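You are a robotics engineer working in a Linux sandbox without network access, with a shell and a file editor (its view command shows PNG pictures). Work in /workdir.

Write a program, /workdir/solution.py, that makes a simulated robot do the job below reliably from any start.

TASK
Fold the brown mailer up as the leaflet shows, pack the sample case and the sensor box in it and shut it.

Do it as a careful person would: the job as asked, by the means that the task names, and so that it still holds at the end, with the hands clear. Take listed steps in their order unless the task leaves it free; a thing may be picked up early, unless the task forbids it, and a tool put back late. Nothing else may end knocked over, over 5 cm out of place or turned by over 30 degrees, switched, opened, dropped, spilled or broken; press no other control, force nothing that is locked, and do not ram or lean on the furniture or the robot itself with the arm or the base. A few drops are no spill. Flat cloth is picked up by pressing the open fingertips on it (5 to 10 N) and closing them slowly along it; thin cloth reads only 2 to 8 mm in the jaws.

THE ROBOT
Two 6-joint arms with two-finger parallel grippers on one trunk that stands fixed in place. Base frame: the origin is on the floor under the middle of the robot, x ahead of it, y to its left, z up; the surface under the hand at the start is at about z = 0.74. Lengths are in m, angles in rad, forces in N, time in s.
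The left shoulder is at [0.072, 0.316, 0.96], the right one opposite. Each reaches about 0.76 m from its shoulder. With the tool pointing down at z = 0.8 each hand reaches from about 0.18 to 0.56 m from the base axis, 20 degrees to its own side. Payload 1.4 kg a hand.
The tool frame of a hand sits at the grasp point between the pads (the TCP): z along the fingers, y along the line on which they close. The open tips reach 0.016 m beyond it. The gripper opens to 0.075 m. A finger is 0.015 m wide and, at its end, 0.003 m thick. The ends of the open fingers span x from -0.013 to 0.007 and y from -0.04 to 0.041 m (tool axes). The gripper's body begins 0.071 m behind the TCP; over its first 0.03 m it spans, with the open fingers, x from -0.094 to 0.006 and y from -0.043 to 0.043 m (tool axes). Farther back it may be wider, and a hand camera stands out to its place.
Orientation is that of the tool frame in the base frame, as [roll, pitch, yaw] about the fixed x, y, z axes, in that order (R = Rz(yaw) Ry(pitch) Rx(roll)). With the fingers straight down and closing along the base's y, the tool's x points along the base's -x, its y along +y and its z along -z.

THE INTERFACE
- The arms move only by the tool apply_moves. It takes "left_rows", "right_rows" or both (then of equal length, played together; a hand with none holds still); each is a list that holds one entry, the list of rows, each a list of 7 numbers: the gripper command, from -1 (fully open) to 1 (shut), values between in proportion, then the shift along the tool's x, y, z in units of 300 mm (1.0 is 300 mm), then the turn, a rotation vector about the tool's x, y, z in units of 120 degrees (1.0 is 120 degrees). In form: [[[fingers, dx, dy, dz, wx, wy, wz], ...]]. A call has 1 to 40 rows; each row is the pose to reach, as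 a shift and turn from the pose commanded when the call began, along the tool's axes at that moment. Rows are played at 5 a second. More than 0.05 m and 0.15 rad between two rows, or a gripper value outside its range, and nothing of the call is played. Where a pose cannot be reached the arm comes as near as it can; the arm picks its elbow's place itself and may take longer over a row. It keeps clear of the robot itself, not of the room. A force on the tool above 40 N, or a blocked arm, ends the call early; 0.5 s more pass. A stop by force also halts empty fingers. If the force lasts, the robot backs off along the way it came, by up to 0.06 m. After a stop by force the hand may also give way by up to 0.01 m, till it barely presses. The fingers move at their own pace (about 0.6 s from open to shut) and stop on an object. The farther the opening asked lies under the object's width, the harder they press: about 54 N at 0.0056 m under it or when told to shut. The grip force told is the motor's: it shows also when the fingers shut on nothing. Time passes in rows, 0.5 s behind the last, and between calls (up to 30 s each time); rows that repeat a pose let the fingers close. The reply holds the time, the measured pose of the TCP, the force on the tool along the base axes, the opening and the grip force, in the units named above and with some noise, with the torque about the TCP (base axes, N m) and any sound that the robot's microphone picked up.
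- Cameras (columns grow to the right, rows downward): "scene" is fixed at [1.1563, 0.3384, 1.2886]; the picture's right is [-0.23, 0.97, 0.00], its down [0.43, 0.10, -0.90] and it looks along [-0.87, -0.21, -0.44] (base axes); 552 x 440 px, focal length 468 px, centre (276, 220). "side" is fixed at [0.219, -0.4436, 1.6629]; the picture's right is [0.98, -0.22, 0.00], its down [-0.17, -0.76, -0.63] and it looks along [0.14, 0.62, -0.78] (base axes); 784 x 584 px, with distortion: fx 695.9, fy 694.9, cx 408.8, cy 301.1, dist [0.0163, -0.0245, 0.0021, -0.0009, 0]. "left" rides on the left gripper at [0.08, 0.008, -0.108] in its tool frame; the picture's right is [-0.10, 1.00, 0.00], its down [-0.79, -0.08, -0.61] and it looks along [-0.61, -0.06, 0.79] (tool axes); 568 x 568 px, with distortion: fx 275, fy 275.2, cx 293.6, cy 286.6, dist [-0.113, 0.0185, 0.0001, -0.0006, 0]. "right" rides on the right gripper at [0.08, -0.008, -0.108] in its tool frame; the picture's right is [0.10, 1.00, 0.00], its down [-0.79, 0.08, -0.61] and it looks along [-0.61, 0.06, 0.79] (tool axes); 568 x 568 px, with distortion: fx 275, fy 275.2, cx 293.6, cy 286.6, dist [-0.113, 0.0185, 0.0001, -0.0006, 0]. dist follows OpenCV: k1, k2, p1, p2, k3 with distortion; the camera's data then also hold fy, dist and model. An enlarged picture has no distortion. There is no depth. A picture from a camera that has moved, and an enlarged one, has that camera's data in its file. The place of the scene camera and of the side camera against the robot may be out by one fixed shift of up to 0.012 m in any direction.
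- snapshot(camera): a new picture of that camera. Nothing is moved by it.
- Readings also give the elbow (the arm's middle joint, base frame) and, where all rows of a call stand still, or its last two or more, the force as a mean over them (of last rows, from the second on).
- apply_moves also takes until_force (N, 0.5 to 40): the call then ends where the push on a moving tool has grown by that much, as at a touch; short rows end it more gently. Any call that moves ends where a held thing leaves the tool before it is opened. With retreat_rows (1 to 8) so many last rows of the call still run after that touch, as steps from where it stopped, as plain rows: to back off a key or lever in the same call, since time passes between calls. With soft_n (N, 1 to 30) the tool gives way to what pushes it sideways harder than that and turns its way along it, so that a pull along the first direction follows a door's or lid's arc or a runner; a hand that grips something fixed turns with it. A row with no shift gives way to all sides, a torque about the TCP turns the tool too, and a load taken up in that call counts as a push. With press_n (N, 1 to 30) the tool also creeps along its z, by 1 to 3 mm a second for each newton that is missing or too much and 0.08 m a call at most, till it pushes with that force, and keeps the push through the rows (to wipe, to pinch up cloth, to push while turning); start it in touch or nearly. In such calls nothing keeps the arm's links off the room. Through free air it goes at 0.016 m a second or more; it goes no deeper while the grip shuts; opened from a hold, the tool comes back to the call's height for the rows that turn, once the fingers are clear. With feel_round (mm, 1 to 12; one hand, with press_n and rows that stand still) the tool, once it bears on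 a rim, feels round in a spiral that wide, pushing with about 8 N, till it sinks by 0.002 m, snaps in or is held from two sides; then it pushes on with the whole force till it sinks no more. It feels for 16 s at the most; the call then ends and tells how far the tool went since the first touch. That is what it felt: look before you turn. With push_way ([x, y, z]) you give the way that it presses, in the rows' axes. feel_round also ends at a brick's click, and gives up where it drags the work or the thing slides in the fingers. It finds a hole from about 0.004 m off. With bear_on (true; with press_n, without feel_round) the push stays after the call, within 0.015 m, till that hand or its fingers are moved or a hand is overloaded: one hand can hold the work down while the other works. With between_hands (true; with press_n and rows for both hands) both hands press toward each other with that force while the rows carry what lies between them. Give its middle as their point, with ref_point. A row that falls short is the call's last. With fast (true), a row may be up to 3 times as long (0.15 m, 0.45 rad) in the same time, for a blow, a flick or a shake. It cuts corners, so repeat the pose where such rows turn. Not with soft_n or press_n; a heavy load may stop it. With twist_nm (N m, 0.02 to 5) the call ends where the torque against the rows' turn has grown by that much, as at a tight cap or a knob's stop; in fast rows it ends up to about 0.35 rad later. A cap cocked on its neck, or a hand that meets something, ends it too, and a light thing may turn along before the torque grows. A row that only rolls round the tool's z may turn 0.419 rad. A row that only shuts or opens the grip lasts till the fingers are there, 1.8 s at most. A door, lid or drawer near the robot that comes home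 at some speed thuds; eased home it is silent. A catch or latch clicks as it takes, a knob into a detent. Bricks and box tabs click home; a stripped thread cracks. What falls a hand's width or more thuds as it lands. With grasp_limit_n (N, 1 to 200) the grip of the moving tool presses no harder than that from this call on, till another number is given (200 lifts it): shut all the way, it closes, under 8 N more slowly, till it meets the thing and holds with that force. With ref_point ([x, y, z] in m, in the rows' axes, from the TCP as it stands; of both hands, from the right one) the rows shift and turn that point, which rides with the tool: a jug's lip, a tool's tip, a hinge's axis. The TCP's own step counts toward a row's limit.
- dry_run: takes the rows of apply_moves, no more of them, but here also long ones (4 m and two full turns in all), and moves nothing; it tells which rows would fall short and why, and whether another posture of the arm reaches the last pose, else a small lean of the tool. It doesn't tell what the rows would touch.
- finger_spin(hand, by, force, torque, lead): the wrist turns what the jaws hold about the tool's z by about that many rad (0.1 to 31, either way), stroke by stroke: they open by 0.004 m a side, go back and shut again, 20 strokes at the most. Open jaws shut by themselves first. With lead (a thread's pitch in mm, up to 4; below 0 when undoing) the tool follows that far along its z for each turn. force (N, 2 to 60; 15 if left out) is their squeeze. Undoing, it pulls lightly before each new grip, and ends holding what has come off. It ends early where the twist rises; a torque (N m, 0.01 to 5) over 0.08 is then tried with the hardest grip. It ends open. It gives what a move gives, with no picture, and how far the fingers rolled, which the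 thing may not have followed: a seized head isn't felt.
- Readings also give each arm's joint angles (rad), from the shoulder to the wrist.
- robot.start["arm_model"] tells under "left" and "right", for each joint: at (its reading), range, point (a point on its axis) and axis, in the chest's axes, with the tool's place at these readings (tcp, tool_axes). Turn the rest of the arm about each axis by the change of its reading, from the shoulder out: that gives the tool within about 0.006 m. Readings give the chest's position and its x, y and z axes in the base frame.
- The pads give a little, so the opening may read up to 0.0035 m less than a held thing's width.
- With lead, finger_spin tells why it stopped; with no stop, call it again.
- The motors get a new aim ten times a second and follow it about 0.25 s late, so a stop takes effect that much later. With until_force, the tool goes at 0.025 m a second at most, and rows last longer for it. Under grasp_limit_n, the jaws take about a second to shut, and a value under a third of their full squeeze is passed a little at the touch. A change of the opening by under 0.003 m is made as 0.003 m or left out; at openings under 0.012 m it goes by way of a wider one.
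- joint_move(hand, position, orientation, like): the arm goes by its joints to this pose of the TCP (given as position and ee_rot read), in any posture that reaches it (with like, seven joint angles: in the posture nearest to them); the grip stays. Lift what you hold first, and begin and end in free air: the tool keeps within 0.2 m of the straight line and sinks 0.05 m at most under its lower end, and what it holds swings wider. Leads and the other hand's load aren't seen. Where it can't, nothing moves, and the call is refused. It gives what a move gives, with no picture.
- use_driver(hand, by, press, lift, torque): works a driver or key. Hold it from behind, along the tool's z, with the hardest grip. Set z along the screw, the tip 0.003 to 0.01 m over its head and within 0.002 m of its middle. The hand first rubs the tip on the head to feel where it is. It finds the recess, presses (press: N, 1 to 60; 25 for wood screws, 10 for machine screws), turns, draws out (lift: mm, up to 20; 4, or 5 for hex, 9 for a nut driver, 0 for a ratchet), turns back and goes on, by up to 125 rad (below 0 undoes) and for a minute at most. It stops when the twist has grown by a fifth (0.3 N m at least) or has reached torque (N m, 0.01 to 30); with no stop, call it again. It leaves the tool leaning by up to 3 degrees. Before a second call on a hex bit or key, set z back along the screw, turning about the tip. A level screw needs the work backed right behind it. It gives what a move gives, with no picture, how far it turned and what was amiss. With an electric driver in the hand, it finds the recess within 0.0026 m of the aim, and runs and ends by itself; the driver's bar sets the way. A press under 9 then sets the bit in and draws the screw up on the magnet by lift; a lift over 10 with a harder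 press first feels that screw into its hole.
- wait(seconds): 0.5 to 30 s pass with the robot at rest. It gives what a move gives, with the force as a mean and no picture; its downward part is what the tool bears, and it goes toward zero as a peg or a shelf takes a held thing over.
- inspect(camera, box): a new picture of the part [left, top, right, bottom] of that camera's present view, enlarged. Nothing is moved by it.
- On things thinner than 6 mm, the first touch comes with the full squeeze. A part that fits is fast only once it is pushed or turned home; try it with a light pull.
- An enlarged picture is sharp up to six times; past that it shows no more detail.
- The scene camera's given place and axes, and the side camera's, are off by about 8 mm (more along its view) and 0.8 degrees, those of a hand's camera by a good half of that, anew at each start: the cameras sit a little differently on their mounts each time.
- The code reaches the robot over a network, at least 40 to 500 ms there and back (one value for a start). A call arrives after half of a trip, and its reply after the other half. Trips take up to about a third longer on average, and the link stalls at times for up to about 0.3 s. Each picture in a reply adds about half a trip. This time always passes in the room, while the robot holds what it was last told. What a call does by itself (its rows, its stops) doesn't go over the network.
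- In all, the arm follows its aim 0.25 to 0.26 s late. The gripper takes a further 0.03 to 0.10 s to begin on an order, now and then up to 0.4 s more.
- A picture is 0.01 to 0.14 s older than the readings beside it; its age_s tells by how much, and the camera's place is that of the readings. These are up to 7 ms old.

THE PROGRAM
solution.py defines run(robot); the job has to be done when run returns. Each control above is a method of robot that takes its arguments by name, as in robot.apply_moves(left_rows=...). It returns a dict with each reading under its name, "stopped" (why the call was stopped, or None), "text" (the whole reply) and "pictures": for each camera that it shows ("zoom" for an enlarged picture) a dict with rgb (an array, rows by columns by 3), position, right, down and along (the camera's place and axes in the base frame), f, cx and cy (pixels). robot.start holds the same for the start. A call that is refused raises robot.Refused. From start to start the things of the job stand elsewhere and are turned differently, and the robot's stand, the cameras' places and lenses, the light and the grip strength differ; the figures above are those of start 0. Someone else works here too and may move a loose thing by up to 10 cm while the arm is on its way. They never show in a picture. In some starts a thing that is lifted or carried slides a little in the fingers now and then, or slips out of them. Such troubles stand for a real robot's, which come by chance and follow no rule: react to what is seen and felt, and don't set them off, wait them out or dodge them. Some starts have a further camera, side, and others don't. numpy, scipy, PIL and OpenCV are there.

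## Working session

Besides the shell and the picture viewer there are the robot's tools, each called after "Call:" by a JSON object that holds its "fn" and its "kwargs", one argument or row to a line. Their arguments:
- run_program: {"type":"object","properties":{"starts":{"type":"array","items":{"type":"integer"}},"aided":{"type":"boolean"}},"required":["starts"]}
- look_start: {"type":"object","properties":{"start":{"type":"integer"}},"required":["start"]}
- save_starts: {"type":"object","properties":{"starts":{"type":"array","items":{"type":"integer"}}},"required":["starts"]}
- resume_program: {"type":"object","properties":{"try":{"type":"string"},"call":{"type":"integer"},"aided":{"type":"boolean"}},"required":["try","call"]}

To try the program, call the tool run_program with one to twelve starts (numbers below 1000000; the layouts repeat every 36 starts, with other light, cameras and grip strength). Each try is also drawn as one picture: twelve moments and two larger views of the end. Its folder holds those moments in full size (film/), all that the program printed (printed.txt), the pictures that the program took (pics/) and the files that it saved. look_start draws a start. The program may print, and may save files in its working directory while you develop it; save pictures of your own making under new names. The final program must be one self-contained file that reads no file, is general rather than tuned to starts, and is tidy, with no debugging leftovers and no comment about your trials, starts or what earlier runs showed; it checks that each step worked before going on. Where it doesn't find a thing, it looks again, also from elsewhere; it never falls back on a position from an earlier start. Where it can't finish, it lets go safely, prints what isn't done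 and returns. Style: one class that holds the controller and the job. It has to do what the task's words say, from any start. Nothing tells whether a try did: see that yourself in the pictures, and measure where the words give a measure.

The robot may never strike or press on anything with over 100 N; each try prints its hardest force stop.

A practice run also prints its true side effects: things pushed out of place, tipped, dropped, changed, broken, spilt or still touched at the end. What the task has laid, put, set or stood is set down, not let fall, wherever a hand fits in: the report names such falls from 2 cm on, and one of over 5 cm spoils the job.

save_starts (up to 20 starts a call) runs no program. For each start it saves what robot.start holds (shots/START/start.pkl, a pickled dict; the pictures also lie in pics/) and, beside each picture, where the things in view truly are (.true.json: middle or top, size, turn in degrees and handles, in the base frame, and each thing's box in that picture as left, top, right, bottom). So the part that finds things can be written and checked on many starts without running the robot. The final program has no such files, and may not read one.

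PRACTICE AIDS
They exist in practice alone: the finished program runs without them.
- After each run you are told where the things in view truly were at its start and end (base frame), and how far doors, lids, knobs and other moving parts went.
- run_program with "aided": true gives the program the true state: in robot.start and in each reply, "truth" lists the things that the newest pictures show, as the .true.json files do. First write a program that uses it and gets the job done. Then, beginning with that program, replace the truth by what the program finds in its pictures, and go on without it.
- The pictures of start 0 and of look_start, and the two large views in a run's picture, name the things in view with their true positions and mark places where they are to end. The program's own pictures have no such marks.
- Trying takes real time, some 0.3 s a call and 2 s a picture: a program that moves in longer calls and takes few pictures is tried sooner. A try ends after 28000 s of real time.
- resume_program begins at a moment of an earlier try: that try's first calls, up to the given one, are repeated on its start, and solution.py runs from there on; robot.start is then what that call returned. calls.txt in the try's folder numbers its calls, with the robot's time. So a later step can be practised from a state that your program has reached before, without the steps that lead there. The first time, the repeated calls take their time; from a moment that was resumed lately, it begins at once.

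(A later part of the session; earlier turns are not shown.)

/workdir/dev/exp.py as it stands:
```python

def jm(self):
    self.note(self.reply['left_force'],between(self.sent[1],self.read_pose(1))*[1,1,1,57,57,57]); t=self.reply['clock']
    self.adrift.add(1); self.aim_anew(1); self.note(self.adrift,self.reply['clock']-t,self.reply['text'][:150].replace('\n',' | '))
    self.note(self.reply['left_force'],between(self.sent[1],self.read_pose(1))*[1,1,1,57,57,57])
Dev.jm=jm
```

```bash
cd /workdir; ls; wc src/*; cat dev/mk.sh; cat dev/log.sh; cat dev/ed.py
```

```text
__pycache__
dev
old
pics
runs
shots
solution.py
src
start0
tmp
  319  2196 14548 src/a_base.py
  262  2008 14854 src/b_see.py
  397  2333 19981 src/c_ctl.py
  243  1432 12503 src/d_job.py
  248  1539 13217 src/e_fold.py
  207  1148 10299 src/e_walls.py
    3     3    42 src/z_end.py
 1679 10659 85444 total
# usage: sh dev/mk.sh "run/checkpoint" "stage()" ...
F=$1; shift
(echo "import os; os.environ['OMP_NUM_THREADS']=os.environ['OPENBLAS_NUM_THREADS']='1'"; cat src/[a-y]_*.py src/z_end.py dev/harness.py dev/exp.py) > solution.py
python3 - "$F" "$@" >> solution.py <<'Q'
import sys; print('FROM=%r; STAGES=%r'%(sys.argv[1],sys.argv[2:]))
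Q
python3 -m py_compile solution.py
[ -n "$F" ] && python3 -c "import pickle;print('resume at call',pickle.load(open('/workdir/runs/$F.pkl','rb'))['n'])"
true
# usage: sh dev/log.sh [n runs] [grep -v pattern]
for d in $(ls -dt runs/* | head -${1:-1} | sort); do echo $d; grep -Ev "${2:-^$}" $d/log.txt | sed -E 's/\[ +/[/g; s/ +\]/]/g; s/  +/ /g; s/\. / /g; s/\.\]/]/g; s/ look / /' | cut -c1-${W:-170}; done
def sub(p,*pairs):
    t=open(p).read()
    for a,b in zip(pairs[::2],pairs[1::2]):
        assert t.count(a)==1,(p,a,t.count(a)); t=t.replace(a,b)
    open(p,'w').write(t)
def cut(p,a,b,new):
    t=open(p).read(); i=t.index(a); j=t.index(b,i) if b else len(t); open(p,'w').write(t[:i]+new+t[j:])
A,B,C,D,E,W,F,G=('/workdir/src/'+n+'.py' for n in('a_base','b_see','c_ctl','d_job','e_fold','e_walls','f_pack','g_shut'))
```

```bash
cd /workdir; cat src/a_base.py src/c_ctl.py
```

```text
"""Fold the brown mailer, pack the sample case and the sensor box in it, and shut it.

Lengths are in mm and z counts from the table top. Hinge angles, yaws and leans are in degrees.
The mailer's frame lies in the middle of its floor, x to the right and y toward the lid.
A side s is +1 for the right hand or the mailer's right half, and -1 for the left.
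"""
import itertools
import re

import cv2
import numpy as np

RIGHT, LEFT = 1, -1
SIDES = (RIGHT, LEFT)
NAME = {RIGHT: 'right', LEFT: 'left'}
TABLE = 740.0
X, Y, Z = np.eye(3)


# ---------------------------------------------------------------- poses

def unit(v):
    v = np.asarray(v, float)
    return v / np.linalg.norm(v, axis=-1, keepdims=True)


def spin(vector):
    """Rotation matrix of a rotation vector (rad)."""
    return cv2.Rodrigues(np.asarray(vector, float))[0]


def about(axis, degrees):
    return spin(np.radians(degrees) * np.asarray(axis, float))


def spin_of(R):
    """Rotation vector (rad) of a rotation matrix."""
    v = np.array([R[2, 1] - R[1, 2], R[0, 2] - R[2, 0], R[1, 0] - R[0, 1]]) / 2
    return v if np.trace(R) > 2.999999 else cv2.Rodrigues(np.ascontiguousarray(R))[0].ravel()


def pose(R=np.eye(3), p=(0, 0, 0)):
    T = np.eye(4)
    T[:3, :3], T[:3, 3] = R, p
    return T


def planar(x, y, yaw, z=0):
    return pose(about(Z, yaw), (x, y, z))


def flat(T):
    """The x, y and yaw of a pose."""
    return np.r_[T[:2, 3], np.degrees(np.arctan2(T[1, 0], T[0, 0]))]


def carried(T, points):
    return np.asarray(points, float) @ T[:3, :3].T + T[:3, 3]


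def between(A, B):
    """Shift and rotation vector from pose A to pose B, in A's axes."""
    return np.r_[A[:3, :3].T @ (B[:3, 3] - A[:3, 3]), spin_of(A[:3, :3].T @ B[:3, :3])]


def stepped(T, step):
    return T @ pose(spin(step[3:]), step[:3])


def frame(z, x):
    """Tool axes with the fingers along z and the camera's side as near to x as can be."""
    z = unit(z)
    x = unit(np.asarray(x, float) - z * (z @ np.asarray(x)))
    return np.column_stack([x, np.cross(z, x), z])


def lean(camera, to_x=0, to_y=0):
    """Tool axes for fingers that point down, with the wrist leaning toward +x and +y."""
    return frame(-np.r_[np.tan(np.radians([to_x, to_y])), 1], camera)


def polar(degrees):
    return np.array([np.cos(np.radians(degrees)), np.sin(np.radians(degrees))])


def grid(*ranges):
    return np.array(list(itertools.product(*ranges)), float)


def wrapped(degrees, period=360):
    return (degrees + period / 2) % period - period / 2


# ---------------------------------------------------------------- the arms

JOINT_LOW = np.array([-2.583, -1.536, 0.035, -1.536, 0.035, -2.059])
JOINT_HIGH = np.array([3.019, 2.059, 3.054, 1.536, 3.107, 2.059])
JOINT_ZERO = np.array([0, 0, np.pi / 2, 0, np.pi / 2, 0])
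JOINT_POINTS = np.array([[0, 0, 0], [20, 0, 0], [20, 0, 264], [265, 0, 324], [339, 0, 324], [339, 0, 324]])
SHOULDER = {s: np.array([60, -300 * s, 960 - TABLE]) for s in SIDES}
STIFFNESS = np.array([80, 80, 80, 10, 10, 10.0])
FRICTION = np.radians([0.28, 1.25, 0.85, 0.7, 0.75, 0.68])
OPEN = 75.0
TIP = np.array([0, 0, 16.0])

# What the motors do not read, as mean and spread: joint offsets, sag per N m, backlash, shift and
# turn of the shoulder, link lengths, shift and turn of the camera on its mount.
FLAW_MEAN = np.r_[0, 0.015, 0, 0.02, 0, 0, 0, 0.0003, 0.0002, 0.01, 0.006, 0,
                  np.radians([0.19, 0.08, 0.05, 0.08, 0.15, 0.12]), 5, 0, -4, 0, -0.023, 0, -2, -1, -3, 0, np.zeros(6)]
FLAW_SPREAD = np.r_[0.012, 0.015, 0.015, 0.045, 0.04, 0.05, 1e-5, 6e-4, 6e-4, 0.002, 0.002, 1e-5,
                    [7e-4] * 6, [7] * 3, [0.005] * 3, [2.5] * 4, [3.2] * 3, [0.006] * 3]


def forward(s, q):
    """Tool pose, and the point and axis of each joint, at joint angles q."""
    T, points, axes = pose(p=SHOULDER[s]), [], []
    for point, axis, angle in zip(JOINT_POINTS, (s * Z, Y, Y, Y, -s * Z, s * X), q - JOINT_ZERO):
        points.append(carried(T, point))
        axes.append(T[:3, :3] @ axis)
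        R = spin(axis * angle)
        T = T @ pose(R, point - R @ point)
    return T @ pose(np.column_stack([-Z, Y, X]), [505.3, 0, 280]), np.array(points), np.array(axes)


def inverse(s, T):
    """Joint angles for a tool pose, limits unheeded; beyond its reach the arm comes out straight."""
    wrist = carried(T, [-44, 0, -166.3]) - SHOULDER[s]
    azimuth = np.arctan2(wrist[1], wrist[0])
    R = spin(-azimuth * Z) @ T[:3, :3]
    swing, pitch = np.arcsin(np.clip(R[1, 2], -1, 1)), np.arctan2(-R[2, 2], R[0, 2])
    out, up = np.hypot(*wrist[:2]) - 20 - 74 * np.cos(pitch), wrist[2] + 74 * np.sin(pitch)
    span = np.hypot(out, up)
    upper = np.arctan2(out, up) - np.arccos(np.clip((264 ** 2 + span ** 2 - 245 ** 2 - 60 ** 2) / (528 * span), -1, 1))
    fore = np.arctan2(264 * np.cos(upper) - up, out - 264 * np.sin(upper)) + np.arctan2(60, 245)
    x = (spin(pitch * Y) @ spin(swing * Z)).T @ R[:, 0]
    return np.array([s * azimuth, upper, fore - upper + np.pi / 2, pitch - fore, np.pi / 2 - s * swing,
                     s * np.arctan2(x[1], -x[2])])


def leeway(q):
    """Distance (rad) of the joint angles from their limits, and of the elbow from straight."""
    return min((q - JOINT_LOW).min(), (JOINT_HIGH - q).min(), (q[2] - 0.4) / 2)


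def torques(points, axes, at, force):
    return np.cross(axes, at - points) @ force / 1000


def actual(s, flaws, q, heading, push):
    """Where the tool truly is when the motors read q, last went along `heading` and push with a force."""
    T, points, axes = forward(s, q)
    masses = np.array([1.47, 0.98, 0.46, 0.35, 0.6])
    centres = np.array([points[1:3].mean(0), points[2:4].mean(0), points[4], points[4], carried(T, [-44, 0, -100])])
    levers = np.cross(axes[:, None], centres - points[:, None])[..., 2] * np.triu(np.ones((6, 6)))[:, 1:]
    load = -9.81e-3 * levers @ masses - torques(points, axes, T[:3, 3], push)
    T, points, axes = forward(s, q + flaws[:6] + flaws[6:12] * load - flaws[12:18] * heading)
    T[:3, 3] += flaws[24:28] @ np.vstack([unit(np.diff(points[1:5], axis=0)), axes[1]]) - SHOULDER[s]
    return pose(spin(flaws[21:24]), SHOULDER[s] + flaws[18:21]) @ T


HAND_BALLS = np.array([*np.linspace([-44, 0, -100, 29], [-44, 0, -180, 30], 5), [-86, 0, -98, 16],
                       *[[x, y, -76, 15] for x in (-84, -58, -32, -7) for y in (-30, -10, 10, 30)],
                       *np.linspace([0, 0, -124, 6], [64, 0, -124, 6], 5), [84, 0, -122, 18]])
FINGER_BALLS = np.array([[0, 1.5, 13, 3.5], [-4, 2, 4, 5], [-1, 4, -10, 7], [-18, 4, -10, 7], [-3, 7, -28, 9],
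                         [-20, 7, -28, 9], [-37, 7, -28, 9], [-6, 12, -53, 13], [-30, 12, -53, 13],
                         [-55, 12, -53, 13], [-84, 12, -60, 13]])
BEAM_BALLS = grid((50, 115), range(-360, 361, 40), [835 - TABLE], [50])
LINK_BALLS, WRIST_BALLS = 15, 20


def balls(s, q, gap):
    """The arm as balls (x, y, z, radius), from the shoulder to the fingers."""
    T, (_, shoulder, elbow, wrist, swivel, _), (_, pin, *_) = forward(s, q)
    ahead, neck = spin(pin * np.arctan2(60, 245)) @ unit(wrist - elbow), unit(swivel - wrist)
    over, out = np.cross(ahead, pin), np.cross(neck, pin)
    arm = [*np.linspace(np.r_[shoulder, 40], np.r_[elbow, 35], 7), np.r_[elbow + 18 * pin, 40],
           np.r_[elbow - 18 * pin, 40], np.r_[elbow + 55 * over + 40 * ahead, 42],
           *np.linspace(np.r_[elbow + 60 * over + 80 * ahead, 30], np.r_[wrist - 40 * ahead, 30], 5),
           np.r_[wrist + 8 * pin, 37], np.r_[wrist - 8 * pin, 37], np.r_[wrist + 20 * neck + 50 * out, 30],
           np.r_[swivel + 55 * out, 34], np.r_[swivel + 80 * out, 34]]
    finger = FINGER_BALLS + [0, gap / 2, 0, 0]
    hand = np.vstack([HAND_BALLS, finger, finger * [1, -1, 1, 1]])
    return np.vstack([arm, np.c_[carried(T, hand[:, :3]), hand[:, 3]]])


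def apart(A, B):
    return np.linalg.norm(A[:, None, :3] - B[:, :3], axis=2) - A[:, 3:] - B[:, 3]


def from_body(s, arm):
    """Room between an arm's wrist and hand and the robot's beam and its own upper arm."""
    outer = arm[LINK_BALLS:]
    d = np.c_[outer[:, 0] - 160, abs(outer[:, 1]) - 450, abs(outer[:, 2] + TABLE - 835) - 42]
    beam = np.linalg.norm(np.maximum(d, 0), axis=1) + np.minimum(d.max(1), 0) - outer[:, 3]
    own = np.vstack([arm[:5], np.r_[SHOULDER[s] - 70 * Z, 50], np.r_[SHOULDER[s] - 30 * Z, 50]])
    return min(beam.min(), apart(own, arm[WRIST_BALLS:]).min())


def from_arm(A, B):
    """Room between two arms; the links must keep farther off than the hands."""
    room = apart(A, B)
    room[:LINK_BALLS] -= 30
    room[LINK_BALLS:, :LINK_BALLS] -= 30
    return room.min()


# ---------------------------------------------------------------- the mailer and its contents

def blank():
    """The panels as (parent, point on the hinge, direction away from it, outline), lying flat."""
    def whole(half):
        return half + [(-x, y) for x, y in half[::-1] if x]

    panels = {
        'floor': (None, (0, 0), (0, 1), whole([(108.3, -66.5), (108.3, 66.5)])),
        'front': ('floor', (0, -66.5), (0, -1), whole([(105, -66.5), (105, -130), (10, -130), (7.2, -122.5),
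                                                       (0, -119.5)])),
        'back': ('floor', (0, 66.5), (0, 1), whole([(105, 66.5), (105, 131.4)])),
        'lid': ('back', (0, 131.4), (0, 1), whole([(97, 131.4), (97, 261.3)])),
        'flap': ('lid', (0, 261.3), (0, 1), whole([(92.3, 261.3), (92.3, 299), (90.5, 308), (84, 316), (72, 319.5)]))}
    ear = [(105, 69), (163, 69.5), (167, 73.5), (167, 112), (141.5, 126), (105, 127.5)]
    inner = [(180, 63.3), (242, 60.3), (242, 47), (245, 46), (245, 24), (242, 23)]
    for s in SIDES:
        for name, parent, hinge, outline in (
                ('front ear', 'front', 105, [(x, -y) for x, y in ear]), ('back ear', 'back', 105, ear),
                ('outer', 'floor', 108.3, [(108.3, 67.3), (173.2, 67.3), (173.2, -67.3), (108.3, -67.3)]),
                ('ridge', ('outer', s), 173.2, [(173.2, 63.3), (180, 63.3), (180, -63.3), (173.2, -63.3)]),
                ('inner', ('ridge', s), 180, inner + [(x, -y) for x, y in inner[::-1]]),
                ('wing', 'lid', 97, [(97, 133), (117, 139.5), (135, 160), (152.5, 188), (152.5, 234.5), (97, 253.5)])):
            panels[name, s] = (parent, (s * hinge, 0), (s, 0), [(s * x, y) for x, y in outline])
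    return panels


CARD = 3.0
PANELS = blank()
HINGES = list(PANELS)[1:]
ITEMS = {'sample case': (120, 56, 15.0), 'sensor box': (100, 45, 20.0)}
BODIES = [*PANELS, *ITEMS]
# The scene is one vector: the mailer's x, y and yaw, its hinge angles, and each item's x, y, yaw and z.
SLOT = {'mailer': slice(0, 3), **{h: 3 + i for i, h in enumerate(HINGES)},
        **{item: slice(3 + len(HINGES) + 4 * i, 7 + len(HINGES) + 4 * i) for i, item in enumerate(ITEMS)}}
SCENE_SIZE = 3 + len(HINGES) + 4 * len(ITEMS)


def folded(name, angles):
    """Pose of a panel in the mailer's frame at the given hinge angles (flat where none is given)."""
    parent = PANELS[name][0]
    return np.eye(4) if parent is None else folded(parent, angles) @ hinged(name, angles.get(name, 0))


def side_wall(s, outer, fold):
    """Hinge angles of a side wall whose ridge and inner half are folded alike."""
    return {('outer', s): outer, ('ridge', s): fold, ('inner', s): fold}


def hinged(name, angle):
    _, (x, y), (u, v), _ = PANELS[name]
    R, pivot = about((v, -u, 0), angle), np.array([x, y, CARD / 2])
    return pose(R, pivot - R @ pivot)


def placed(scene):
    """Poses of all bodies in the base frame."""
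    poses = {'floor': planar(*scene[:3])}
    for name in HINGES:
        poses[name] = poses[PANELS[name][0]] @ hinged(name, scene[SLOT[name]])
    return np.array([*poses.values(), *[planar(*scene[SLOT[item]]) for item in ITEMS]])


def solids():
    """Each body as a convex set of planes, and points along its edges (body, point, way, shift to the other face)."""
    planes, edges = np.tile([0, 0, 1, -1e3], (len(BODIES), 14, 1)), []

    def trace(body, corners, z, across):
        for a, b in zip(corners[:-1], corners[1:]):
            n = int(round(np.linalg.norm(b - a) / 5))
            edges.extend([body, *(a + (b - a) * (k + 0.5) / n), z, *unit(b - a), 0, across] for k in range(n))

    for body, name in enumerate(BODIES):
        if name in ITEMS:
            outline, height = np.array([[1, 1], [-1, 1], [-1, -1], [1, -1]]) * ITEMS[name][:2] / 2, ITEMS[name][2]
        else:
            outline, height = np.array(PANELS[name][3], float), CARD
        hull = cv2.convexHull(outline.astype('f4'))[:, 0].astype(float)
        normals = unit((np.roll(hull, -1, 0) - hull) @ [[0, -1], [1, 0]])
        planes[body, :len(hull) + 2] = [[0, 0, -1, 0], [0, 0, 1, -height],
                                        *np.c_[normals, 0 * hull[:, 0], -(normals * hull).sum(1)]]
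        for z in (0, height):
            trace(body, np.vstack([outline, outline[:1]]), z, height - 2 * z)
        if name in HINGES:
            _, point, away, _ = PANELS[name]
            trace(body, outline[abs((outline - point) @ away) < 0.1] + np.multiply(away, CARD / 2), CARD, -CARD)
    return planes, np.array(edges)


PLANES, EDGES = solids()
OUTLINE = EDGES[(EDGES[:, 0] < len(PANELS)) & (EDGES[:, 3] == 0), 1:4][::4]
PIVOT = np.array([0, 60, 0])
RIM = np.array([(s * x, y, s * u, v) for s in SIDES for x, y, u, v in (
    (40, -130, 0, -1), (85, -130, 0, -1), (220, -61, 0, -1), (245, -35, 1, 0), (245, 35, 1, 0), (220, 61, 0, 1),
    (152.5, 210, 1, 0), (92.3, 285, 1, 0), (55, 319.5, 0, 1))])
WINGS = [('wing', s) for s in SIDES]
TOP = ['lid', 'flap', *WINGS]
EARS = [(name, s) for s in SIDES for name in ('back ear', 'front ear')]
# Panels that are creased while the blank lies flat: a point on the hinge, how far out the edge is,
# the radius, tilt and end of the finger's sweep, the push on the edge, and the angle that the panel springs back to.
CREASES = {(name, s): (np.array([s * x, y, 0]), *stroke) for s in SIDES for name, x, y, stroke in (
    ('back ear', 105, 92, (62, 48, 25, 135, 6.5, 66)), ('front ear', 105, -92, (62, 48, 25, 135, 6.5, 66)),
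    ('outer', 108, 0, (134, 108, 40, 112, 8, 46)))}


def from_things(arm, poses):
    """Room between the balls of an arm and each body."""
    local = np.einsum('bij,bni->bnj', poses[:, :3, :3], arm[:, :3] - poses[:, None, :3, 3])
    d = local @ PLANES[..., :3].transpose(0, 2, 1) + PLANES[:, None, :, 3]
    faces, rim = d[..., :2].max(2), d[..., 2:].max(2)
    return (np.hypot(np.maximum(faces, 0), np.maximum(rim, 0)) - arm[:, 3]).min(1)


# ---------------------------------------------------------------- the robot at work

FLAWS = {RIGHT: slice(0, 34), LEFT: slice(34, 68)}
SCENE = slice(68, 68 + SCENE_SIZE)
TOWARD_ROBOT = -Y
NO_PUSH = np.zeros(3)
NUDGED, SHOVED = np.array([4, 4, 1.5]), np.array([20, 20, 5])


class Packer:
    """Drives the two arms, tracks the mailer through the hand cameras and does the job."""

    def __init__(self, robot):
        self.robot, self.reply = robot, robot.start
< truncated lines 334-439 >
...gap) > 14

    def spare(self, ways):
        """Least room that the hands have at their waypoints: to the joints' limits, the robot and each other."""
        arms, least = {s: [] for s in SIDES}, np.inf
        for s, way in ways.items():
            for T, gap in way:
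                q = self.posture(s, T)
                arms[s].append(balls(s, q, gap))
                least = min(least, 300 * leeway(q), from_body(s, arms[s][-1]))
                if least < 0:
                    return least
        return min([least, *itertools.starmap(from_arm, itertools.product(*arms.values()))])

    def choose(self, variants, ways, enough=24):
        """The first variant whose waypoints have room enough, else the roomiest, else None."""
        best, most = None, 6
        for variant in variants:
            spare = self.spare(ways(variant))
            if spare > most:
                best, most = variant, spare
            if most > enough:
                break
        self.note('choose',most) if most<15 and best is not None and self.tell else 0
        return best

    def headroom(self, s, q, gap):
        """Least room between an arm and anything known."""
        arm = balls(s, q, gap)
        arm[:, :3] = carried(actual(s, self.state[FLAWS[s]], q, np.zeros(6), NO_PUSH) @ np.linalg.inv(forward(s, q)[0]),
                             arm[:, :3])
        return min(self.room(s, q, gap), (arm[:, 2] - arm[:, 3]).min(), from_things(arm, placed(self.scene)).min())

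    def move(self, ways, push=None, step=20, turn=5, hold=1, **options):
        """Lead the hands through their waypoints (tool pose, gap), `step` mm and `turn` degrees a row at most.

        The joints are soft, so each row is sent ahead of its pose by the joints' friction and by
        what makes the hand push with the force (N, in the mailer's axes) given for it.
        """
        count, here = max(map(len, ways.values())), {s: self.aim(s) for s in ways}
        paths = {s: [] for s in ways}
        for k in range(count):
            goals = {s: way[min(k, len(way) - 1)] for s, way in ways.items()}
            legs = {s: between(here[s], goals[s][0]) for s in ways}
            n = int(max(max(np.linalg.norm(d[:3]) / step, np.degrees(np.linalg.norm(d[3:])) / turn)
                        for d in legs.values())) + 1
            for s, (T, gap) in goals.items():
                paths[s] += [(stepped(here[s], legs[s] * j / n), gap) for j in range(1, n + 1)]
                here[s] = T
        rows = {s: [] for s in ways}
        for s, path in paths.items():
            before = self.push[s]
            after = self.box[:3, :3] @ push[s] if push and push.get(s) is not None else before
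            for k, (T, gap) in enumerate(path + path[-1:] * hold):
                self.push[s] = before + (after - before) * min(1, (k + 1) / min(3, len(path) + hold))
                q = self.posture(s, pose(p=self.trim[s]) @ T, self.heading[s], self.push[s])
                q = np.clip(q, JOINT_LOW + 0.01, JOINT_HIGH - 0.01)
                self.heading[s] = np.clip(self.heading[s] + (q - self.joints[s]) / 0.004, -1, 1)
                self.joints[s] = q
                nominal, points, axes = forward(s, q)
                q = q + self.heading[s] * FRICTION + torques(points, axes, nominal[:3, 3], self.push[s]) / STIFFNESS
                rows[s].append((forward(s, np.clip(q, JOINT_LOW + 0.008, JOINT_HIGH - 0.008))[0], gap))
        self.play(rows, options)

    def play(self, rows, options):
        """Send poses as rows, split as the robot asks.

        A call ends where the fingers come off something, which makes both hands go slack; they then go on.
        """
        rows = {s: list(way) for s, way in rows.items()}
        while rows[min(rows)]:
            here, batch, done = dict(self.sent), {s: [] for s in rows}, []
            for k in range(len(rows[min(rows)])):
                legs = {s: between(here[s], way[k][0]) for s, way in rows.items()}
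                n = int(max(max(np.linalg.norm(d[:3]) / 48, np.linalg.norm(d[3:]) / 0.145) for d in legs.values())) + 1
                if len(done) + n > 40:
                    break
                done += [k] * (n - 1) + [k + 1]
                for s, way in rows.items():
                    for j in range(1, n + 1):
                        d = between(self.sent[s], stepped(here[s], legs[s] * j / n))
                        batch[s].append(np.r_[1 - 2 * way[k][1] / OPEN, d[:3] / 300, d[3:] / np.radians(120)].tolist())
                    here[s] = way[k][0]
            self.reply = self.robot.apply_moves(**{NAME[s] + '_rows': [batch[s]] for s in rows}, **options)
            text, stopped = self.reply['text'], self.reply['stopped']
            self.heard += ''.join(re.findall('heard:.*', text))
            row = re.search(r'stopped in row (\d+)', text)
            played = max(1, done[min(int(row[1]), len(done)) - 1]) if stopped and row else done[-1]
            for s, way in rows.items():
                self.sent[s], self.gap[s] = here[s], way[played - 1][1]
                del way[:min(played, len(way) - 1) if stopped else played]
                if f'{NAME[s]} hand out of reach' in text:
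                    self.adrift.add(s)
            options = {}
            if stopped:
                rows = {s: rows.get(s) or [(self.sent[s], self.gap[s])] * len(rows[-s]) for s in SIDES}
                self.sent = {s: self.read_pose(s) for s in SIDES}
                if 'left the tool' not in text:
                    self.joints, self.push = {s: self.read_joints(s) for s in SIDES}, dict.fromkeys(SIDES, NO_PUSH)
                    raise RuntimeError('a hand met something: ' + str(stopped))

    def go(self, s, *way, push=None, **options):
        self.move({s: way}, {s: push}, **options)

    def at(self, point, R, gap, tip=TIP):
        """The waypoint that has the tool's point `tip` at a point of the mailer's frame, with the tool's axes R."""
        return self.box @ pose(R, np.asarray(point, float) - R @ tip), gap

    def pinching(self, panel, angles, point, way, camera, gap=0, back=0):
        """The waypoint with the fingertips either side of a point of a panel, the fingers along `way` in its plane."""
        T = folded(panel, angles)
        R = T[:3, :3] @ frame((*way, 0), (*camera, 0))
        return self.at(carried(T, (*point, CARD / 2)) - back * R[:, 2], R, gap)

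    def shifted(self, waypoint, shift, back=0):
        """A waypoint shifted in the mailer's axes, and drawn back along the fingers."""
        return pose(p=self.box[:3, :3] @ shift) @ waypoint[0] @ pose(p=-back * Z), waypoint[1]

    def by(self, s, shift=(0, 0, 0), gap=None, back=0):
        return self.shifted((self.aim(s), self.gap[s] if gap is None else gap), shift, back)

    def settle(self, s, axes=(1, 1, 1)):
        """Make up for what friction has left of the way to the present waypoint."""
        for _ in range(3):
            lag, waypoint = self.lag(s) * axes, self.by(s)
            if np.linalg.norm(lag) > 1.3:
                self.trim[s] = np.clip(self.trim[s] - self.box[:3, :3] @ lag, -8, 8)
                self.go(s, waypoint, hold=2)

    def press(self, s, push, hold=3):
        self.go(s, self.by(s), push=push, hold=hold)

    def grip(self, s, gap, hold=3, push=None, **options):
        self.go(s, self.by(s, gap=gap), push=push, hold=hold, **options)

    def route(self, s, goal, gap):
        """Joint angles along the roomiest short way to a posture, and the room that it lacks."""
        start, wide = self.joints[s], max(gap, self.gap[s])
        wanted = min(18, self.headroom(s, start, wide) - 2, self.headroom(s, goal, wide) - 2)
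        rest = self.posture(s, self.rest(s)[0])

        def raised(q, height):
            return np.clip(inverse(s, pose(p=height * Z) @ forward(s, q)[0]), JOINT_LOW + 0.03, JOINT_HIGH - 0.03)

        tried = []
        for vias in ([], [raised(start, 50)], [raised(goal, 50)], [raised(start, 60), raised(goal, 60)],
                     [raised(start, 130), raised(goal, 130)], [rest], [raised(start, 70), rest, raised(goal, 70)]):
            stops = [start, *vias, goal]
            path = [q for a, b in zip(stops[:-1], stops[1:])
                    for q in np.linspace(a, b, int(abs((b - a) * [15, 15, 15, 11, 11, 9]).max()) + 2)[1:]]
            tried.append((path, max(0, wanted - min(self.headroom(s, q, wide) for q in path))))
            if not tried[-1][1]:
                break
        return min(tried, key=lambda entry: entry[1])

    def travel(self, s, waypoint, *then, step=45, **options):
        """Go through free air to a waypoint, and straight on through any further ones."""
        (T, gap), self.trim[s] = waypoint, np.zeros(3)
        path, _ = self.route(s, np.clip(self.posture(s, T), JOINT_LOW + 0.01, JOINT_HIGH - 0.01), gap)
        way = [(actual(s, self.state[FLAWS[s]], q, np.zeros(6), NO_PUSH), gap) for q in path[:-1]]
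        self.go(s, *way, waypoint, *then, push=NO_PUSH, step=step, turn=8, **options)
        if s in self.adrift:
            self.aim_anew(s)

    def aim_anew(self, s):
        """After a pose that it could not reach, tell the robot outright where the hand belongs."""
        R, p = self.sent[s][:3, :3], self.sent[s][:3, 3]
        angles = np.arctan2(R[2, 1], R[2, 2]), -np.arcsin(R[2, 0]), np.arctan2(R[1, 0], R[0, 0])
        try:
            self.reply = self.robot.joint_move(hand=NAME[s], position=((p + TABLE * Z) / 1000).tolist(),
                                               orientation=list(map(float, angles)))
            self.adrift.remove(s)
        except self.robot.Refused:
            self.sent[s] = self.read_pose(s)

    def approach(self, goals):
        """Take both hands through free air to their waypoints, one after the other."""
        def room(s):
            return self.room(s, self.posture(s, goals[s][0]), goals[s][1])

        first = max(SIDES, key=room)
        if room(first) < 20:
            self.retire(-first)
        for s in (first, -first):
            self.travel(s, goals[s])

    def viewpoint(self, s, eye, target, roll=0, gap=OPEN):
        """The waypoint at which the hand's camera is at `eye` and has `target` in the free part of its picture."""
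        sight = np.subtract(target, eye)
        R = frame(sight, about(Z, roll) @ ((SHOULDER[s] - eye) * [1, 1, 0])) @ about(Y, 12)
        return pose(R, eye - R @ self.mount[s][:3, 3]), gap

    def rest(self, s, gap=OPEN):
        return self.viewpoint(s, np.array([290, -330 * s, 330]), (390, -190 * s, 0), gap=gap)

    def retire(self, s):
        self.travel(s, self.rest(s, self.gap[s]))

    # ------------------------------------------------------------ looking

    def shoot(self, s):
        """A picture from a hand's camera, with the arms masked out."""
        picture = dict(self.robot.snapshot(camera=NAME[s])['pictures'][NAME[s]], hand=s, stance=self.stance(s))
        if s not in self.grey:
            light = picture['rgb'][::3, ::3].reshape(-1, 3) + 40.0
            self.grey[s] = np.median(np.log(light[:, :2] / light[:, 1:]), 0).astype('f4')
        arms = []
        for t in SIDES:
            arms.append(balls(t, self.read_joints(t), self.read_gap(t)))
            arms[-1][:, :3] = carried(self.tool(t) @ np.linalg.inv(self.read_pose(t)), arms[-1][:, :3])
        develop(picture, self.camera(picture), np.vstack([*arms, BEAM_BALLS]), self.grey[s])
        colours(picture, self.camera(picture))
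        return picture

    def views(self, pictures):
        return [(picture, self.camera(picture)) for picture in pictures]

    def sensitivity(self, s, measure):
        """How a measure, given as a function of one arm's flaws, changes with the whole state."""
        flaws, slope = self.state[FLAWS[s]], np.zeros((len(measure(self.state[FLAWS[s]])), len(self.state)))
        slope[:, FLAWS[s]] = np.transpose([(measure(flaws + d) - measure(flaws - d)) / (2 * d.sum())
                                           for d in np.diag(FLAW_SPREAD / 10)])
        return slope

    def look(self, s, *guesses, picture=None):
        """Fit the scene to a new picture, starting from each guess at some angles, and take up what it tells.

        Gives for each body the share of its edges found, or None where too little of it was in view.
        """
        picture = picture or self.shoot(s)
        camera = self.camera(picture)
        for name in HINGES:
            self.doubt(name, 4 if 10 < self.value(name) < 82 else 0)
        slope = np.vstack([self.sensitivity(s, lambda flaws: between(camera, self.camera(picture, flaws))),
                           np.eye(len(self.state))[SCENE]])
        wobble = np.r_[[0.8] * 3, [0.004] * 3, np.zeros(SCENE_SIZE)] * (1 + np.linalg.norm(picture['stance'][2]) / 8)
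        doubt, fits = slope @ self.cov @ slope.T + np.diag(wobble ** 2), []
        for guess, moved in itertools.product(guesses or [{}], (False, True)):
            scene, wider = self.scene.copy(), doubt.copy()
            wider[6:9, 6:9] += moved * np.diag(np.square(SHOVED))
            for name, value in guess.items():
                scene[SLOT[name]] = value
            score, *result = fit(picture, camera, scene, wider)
            fits.append((score - moved * (4 + 0.1 * abs(score)), moved, scene, wider, *result))
        _, moved, scene, doubt, change, left, shown, quality = max(fits, key=lambda entry: entry[0])
        found = shown @ quality / max(shown.sum(), 1)
        if found > 0.45:
            self.doubt('mailer', moved * SHOVED)
            gain = self.cov @ np.linalg.solve(doubt, slope).T
            self.state[SCENE] = scene
            self.state += gain @ change
            self.cov -= gain @ (doubt - left) @ gain.T
            self.cov = (self.cov + self.cov.T) / 2
        seen = {name: share if amount > 6 and found > 0.45 else None for name, amount, share in zip(BODIES, shown, quality)}
        seen['mailer'] = shown[:len(PANELS)] @ quality[:len(PANELS)] / max(shown[:len(PANELS)].sum(), 40)
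        return seen

    def find_fingertips(self, s, picture):
        """Learn how the camera sits on the hand from where the open fingertips show."""
        found = 0
        for finger in SIDES:
            tip = np.array([[6, finger * (self.read_gap(s) / 2 + 1.2), 15.7]])

            def pixel(flaws):
                return pixels(picture, stepped(self.mount[s], flaws[28:]), tip)[0]

            expected = pixel(self.state[FLAWS[s]])
            seen = apex(picture, expected)
            if seen is not None:
                slope = self.sensitivity(s, pixel)
                spread = slope @ self.cov @ slope.T + 0.7 ** 2 * np.eye(2)
                if (seen - expected) @ np.linalg.solve(spread, seen - expected) < 25:
                    gain = self.cov @ np.linalg.solve(spread, slope).T
                    self.state += gain @ (seen - expected)
                    self.cov -= gain @ spread @ gain.T
                    found += 1
        return found
```

```bash
cd /workdir; sed -n 12,122p src/c_ctl.py
```

```text
    def __init__(self, robot):
        self.robot, self.reply = robot, robot.start
        self.state = np.r_[FLAW_MEAN, FLAW_MEAN, np.zeros(SCENE_SIZE)]
        self.cov = np.diag(np.r_[FLAW_SPREAD, FLAW_SPREAD, np.full(SCENE_SIZE, 0.01)] ** 2)
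        self.sent = {s: self.read_pose(s) for s in SIDES}
        self.mount = {s: np.linalg.inv(self.sent[s]) @ mounted(self.reply['pictures'][NAME[s]]) for s in SIDES}
        self.joints = {s: self.read_joints(s) for s in SIDES}
        self.gap = {s: self.read_gap(s) for s in SIDES}
        self.heading = {s: np.zeros(6) for s in SIDES}
        self.push = {s: NO_PUSH for s in SIDES}
        self.trim = {s: np.zeros(3) for s in SIDES}
        self.adrift, self.grey, self.heard = set(), {}, ''
        for item in ITEMS:
            self.forget(item)

    # ------------------------------------------------------------ readings and what is believed

    def read_pose(self, s):
        roll, pitch, yaw = self.reply[NAME[s] + '_ee_rot']
        return pose(spin(yaw * Z) @ spin(pitch * Y) @ spin(roll * X),
                    1000 * np.array(self.reply[NAME[s] + '_position']) - TABLE * Z)

    def read_joints(self, s):
        return np.delete(self.reply[NAME[s] + '_joint angles'], 2)

    def read_gap(self, s):
        return 1000 * self.reply[NAME[s] + '_finger_gap']

    def stance(self, s):
        """An arm's joint readings, the way that they last went, and the hand's push."""
        q = self.read_joints(s)
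        return q, np.tanh((inverse(s, self.sent[s]) - q) / 0.004), self.push[s]

    def tool(self, s):
        """Where the tool is."""
        return actual(s, self.state[FLAWS[s]], *self.stance(s))

    def aim(self, s):
        """Where the tool is meant to be."""
        return pose(p=-self.trim[s]) @ actual(s, self.state[FLAWS[s]], self.joints[s], self.heading[s], self.push[s])

    def fingertip(self, s):
        """Where the point between the fingertips is, in the mailer's frame."""
        return carried(np.linalg.inv(self.box) @ self.tool(s), TIP)

    def lag(self, s):
        """How far the fingertips are from where they are meant to be, in the mailer's axes."""
        return self.fingertip(s) - carried(np.linalg.inv(self.box) @ self.aim(s), TIP)

    def camera(self, picture, flaws=None):
        """Where the camera was when it took a picture."""
        s = picture['hand']
        flaws = self.state[FLAWS[s]] if flaws is None else flaws
        return actual(s, flaws, *picture['stance']) @ stepped(self.mount[s], flaws[28:])

    @property
    def scene(self):
        return self.state[SCENE]

    @property
    def box(self):
        return planar(*self.scene[:3])

    def value(self, name):
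        return self.scene[SLOT[name]].copy()

    def believe(self, name, value, spread):
        """Start afresh on a hinge angle or a thing's place."""
        index = np.atleast_1d(np.arange(len(self.state))[SCENE][SLOT[name]])
        self.cov[index] = self.cov[:, index] = 0
        self.state[index], self.cov[index, index] = value, np.square(spread)

    def doubt(self, name, spread):
        index = np.arange(len(self.state))[SCENE][SLOT[name]]
        self.cov[index, index] += np.square(spread)

    def expect(self, angles, spread=7):
        for name, angle in angles.items():
            self.believe(name, angle, spread)

    def forget(self, item):
        self.believe(item, (-2000, 0, 0, -2000), 0.01)

    # ------------------------------------------------------------ moving

    def posture(self, s, T, heading=np.zeros(6), push=NO_PUSH):
        """The joint readings at which the tool truly has pose T."""
        asked = T
        for _ in range(2):
            q = inverse(s, asked)
            asked = forward(s, q)[0] @ np.linalg.inv(actual(s, self.state[FLAWS[s]], q, heading, push)) @ T
        return inverse(s, asked)

    def strained(self, s, waypoint, push):
        """The waypoint at which the motors must aim for the hand to push with a force at the given one."""
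        q = self.posture(s, waypoint[0])
        T, points, axes = forward(s, q)
        q = q + torques(points, axes, T[:3, 3], push) / STIFFNESS
        return actual(s, self.state[FLAWS[s]], q, np.zeros(6), NO_PUSH), waypoint[1]

    def room(self, s, q, gap):
        """Least room between an arm at joint angles q and the robot or the table."""
        arm = balls(s, q, gap)
        return min(from_body(s, arm), from_arm(arm, balls(-s, self.joints[-s], self.gap[-s])))

    def reachable(self, s, T, gap, slack=0.04):
        q = self.posture(s, T)
        return leeway(q) > slack and self.room(s, q, gap) > 14

    def spare(self, ways):
```

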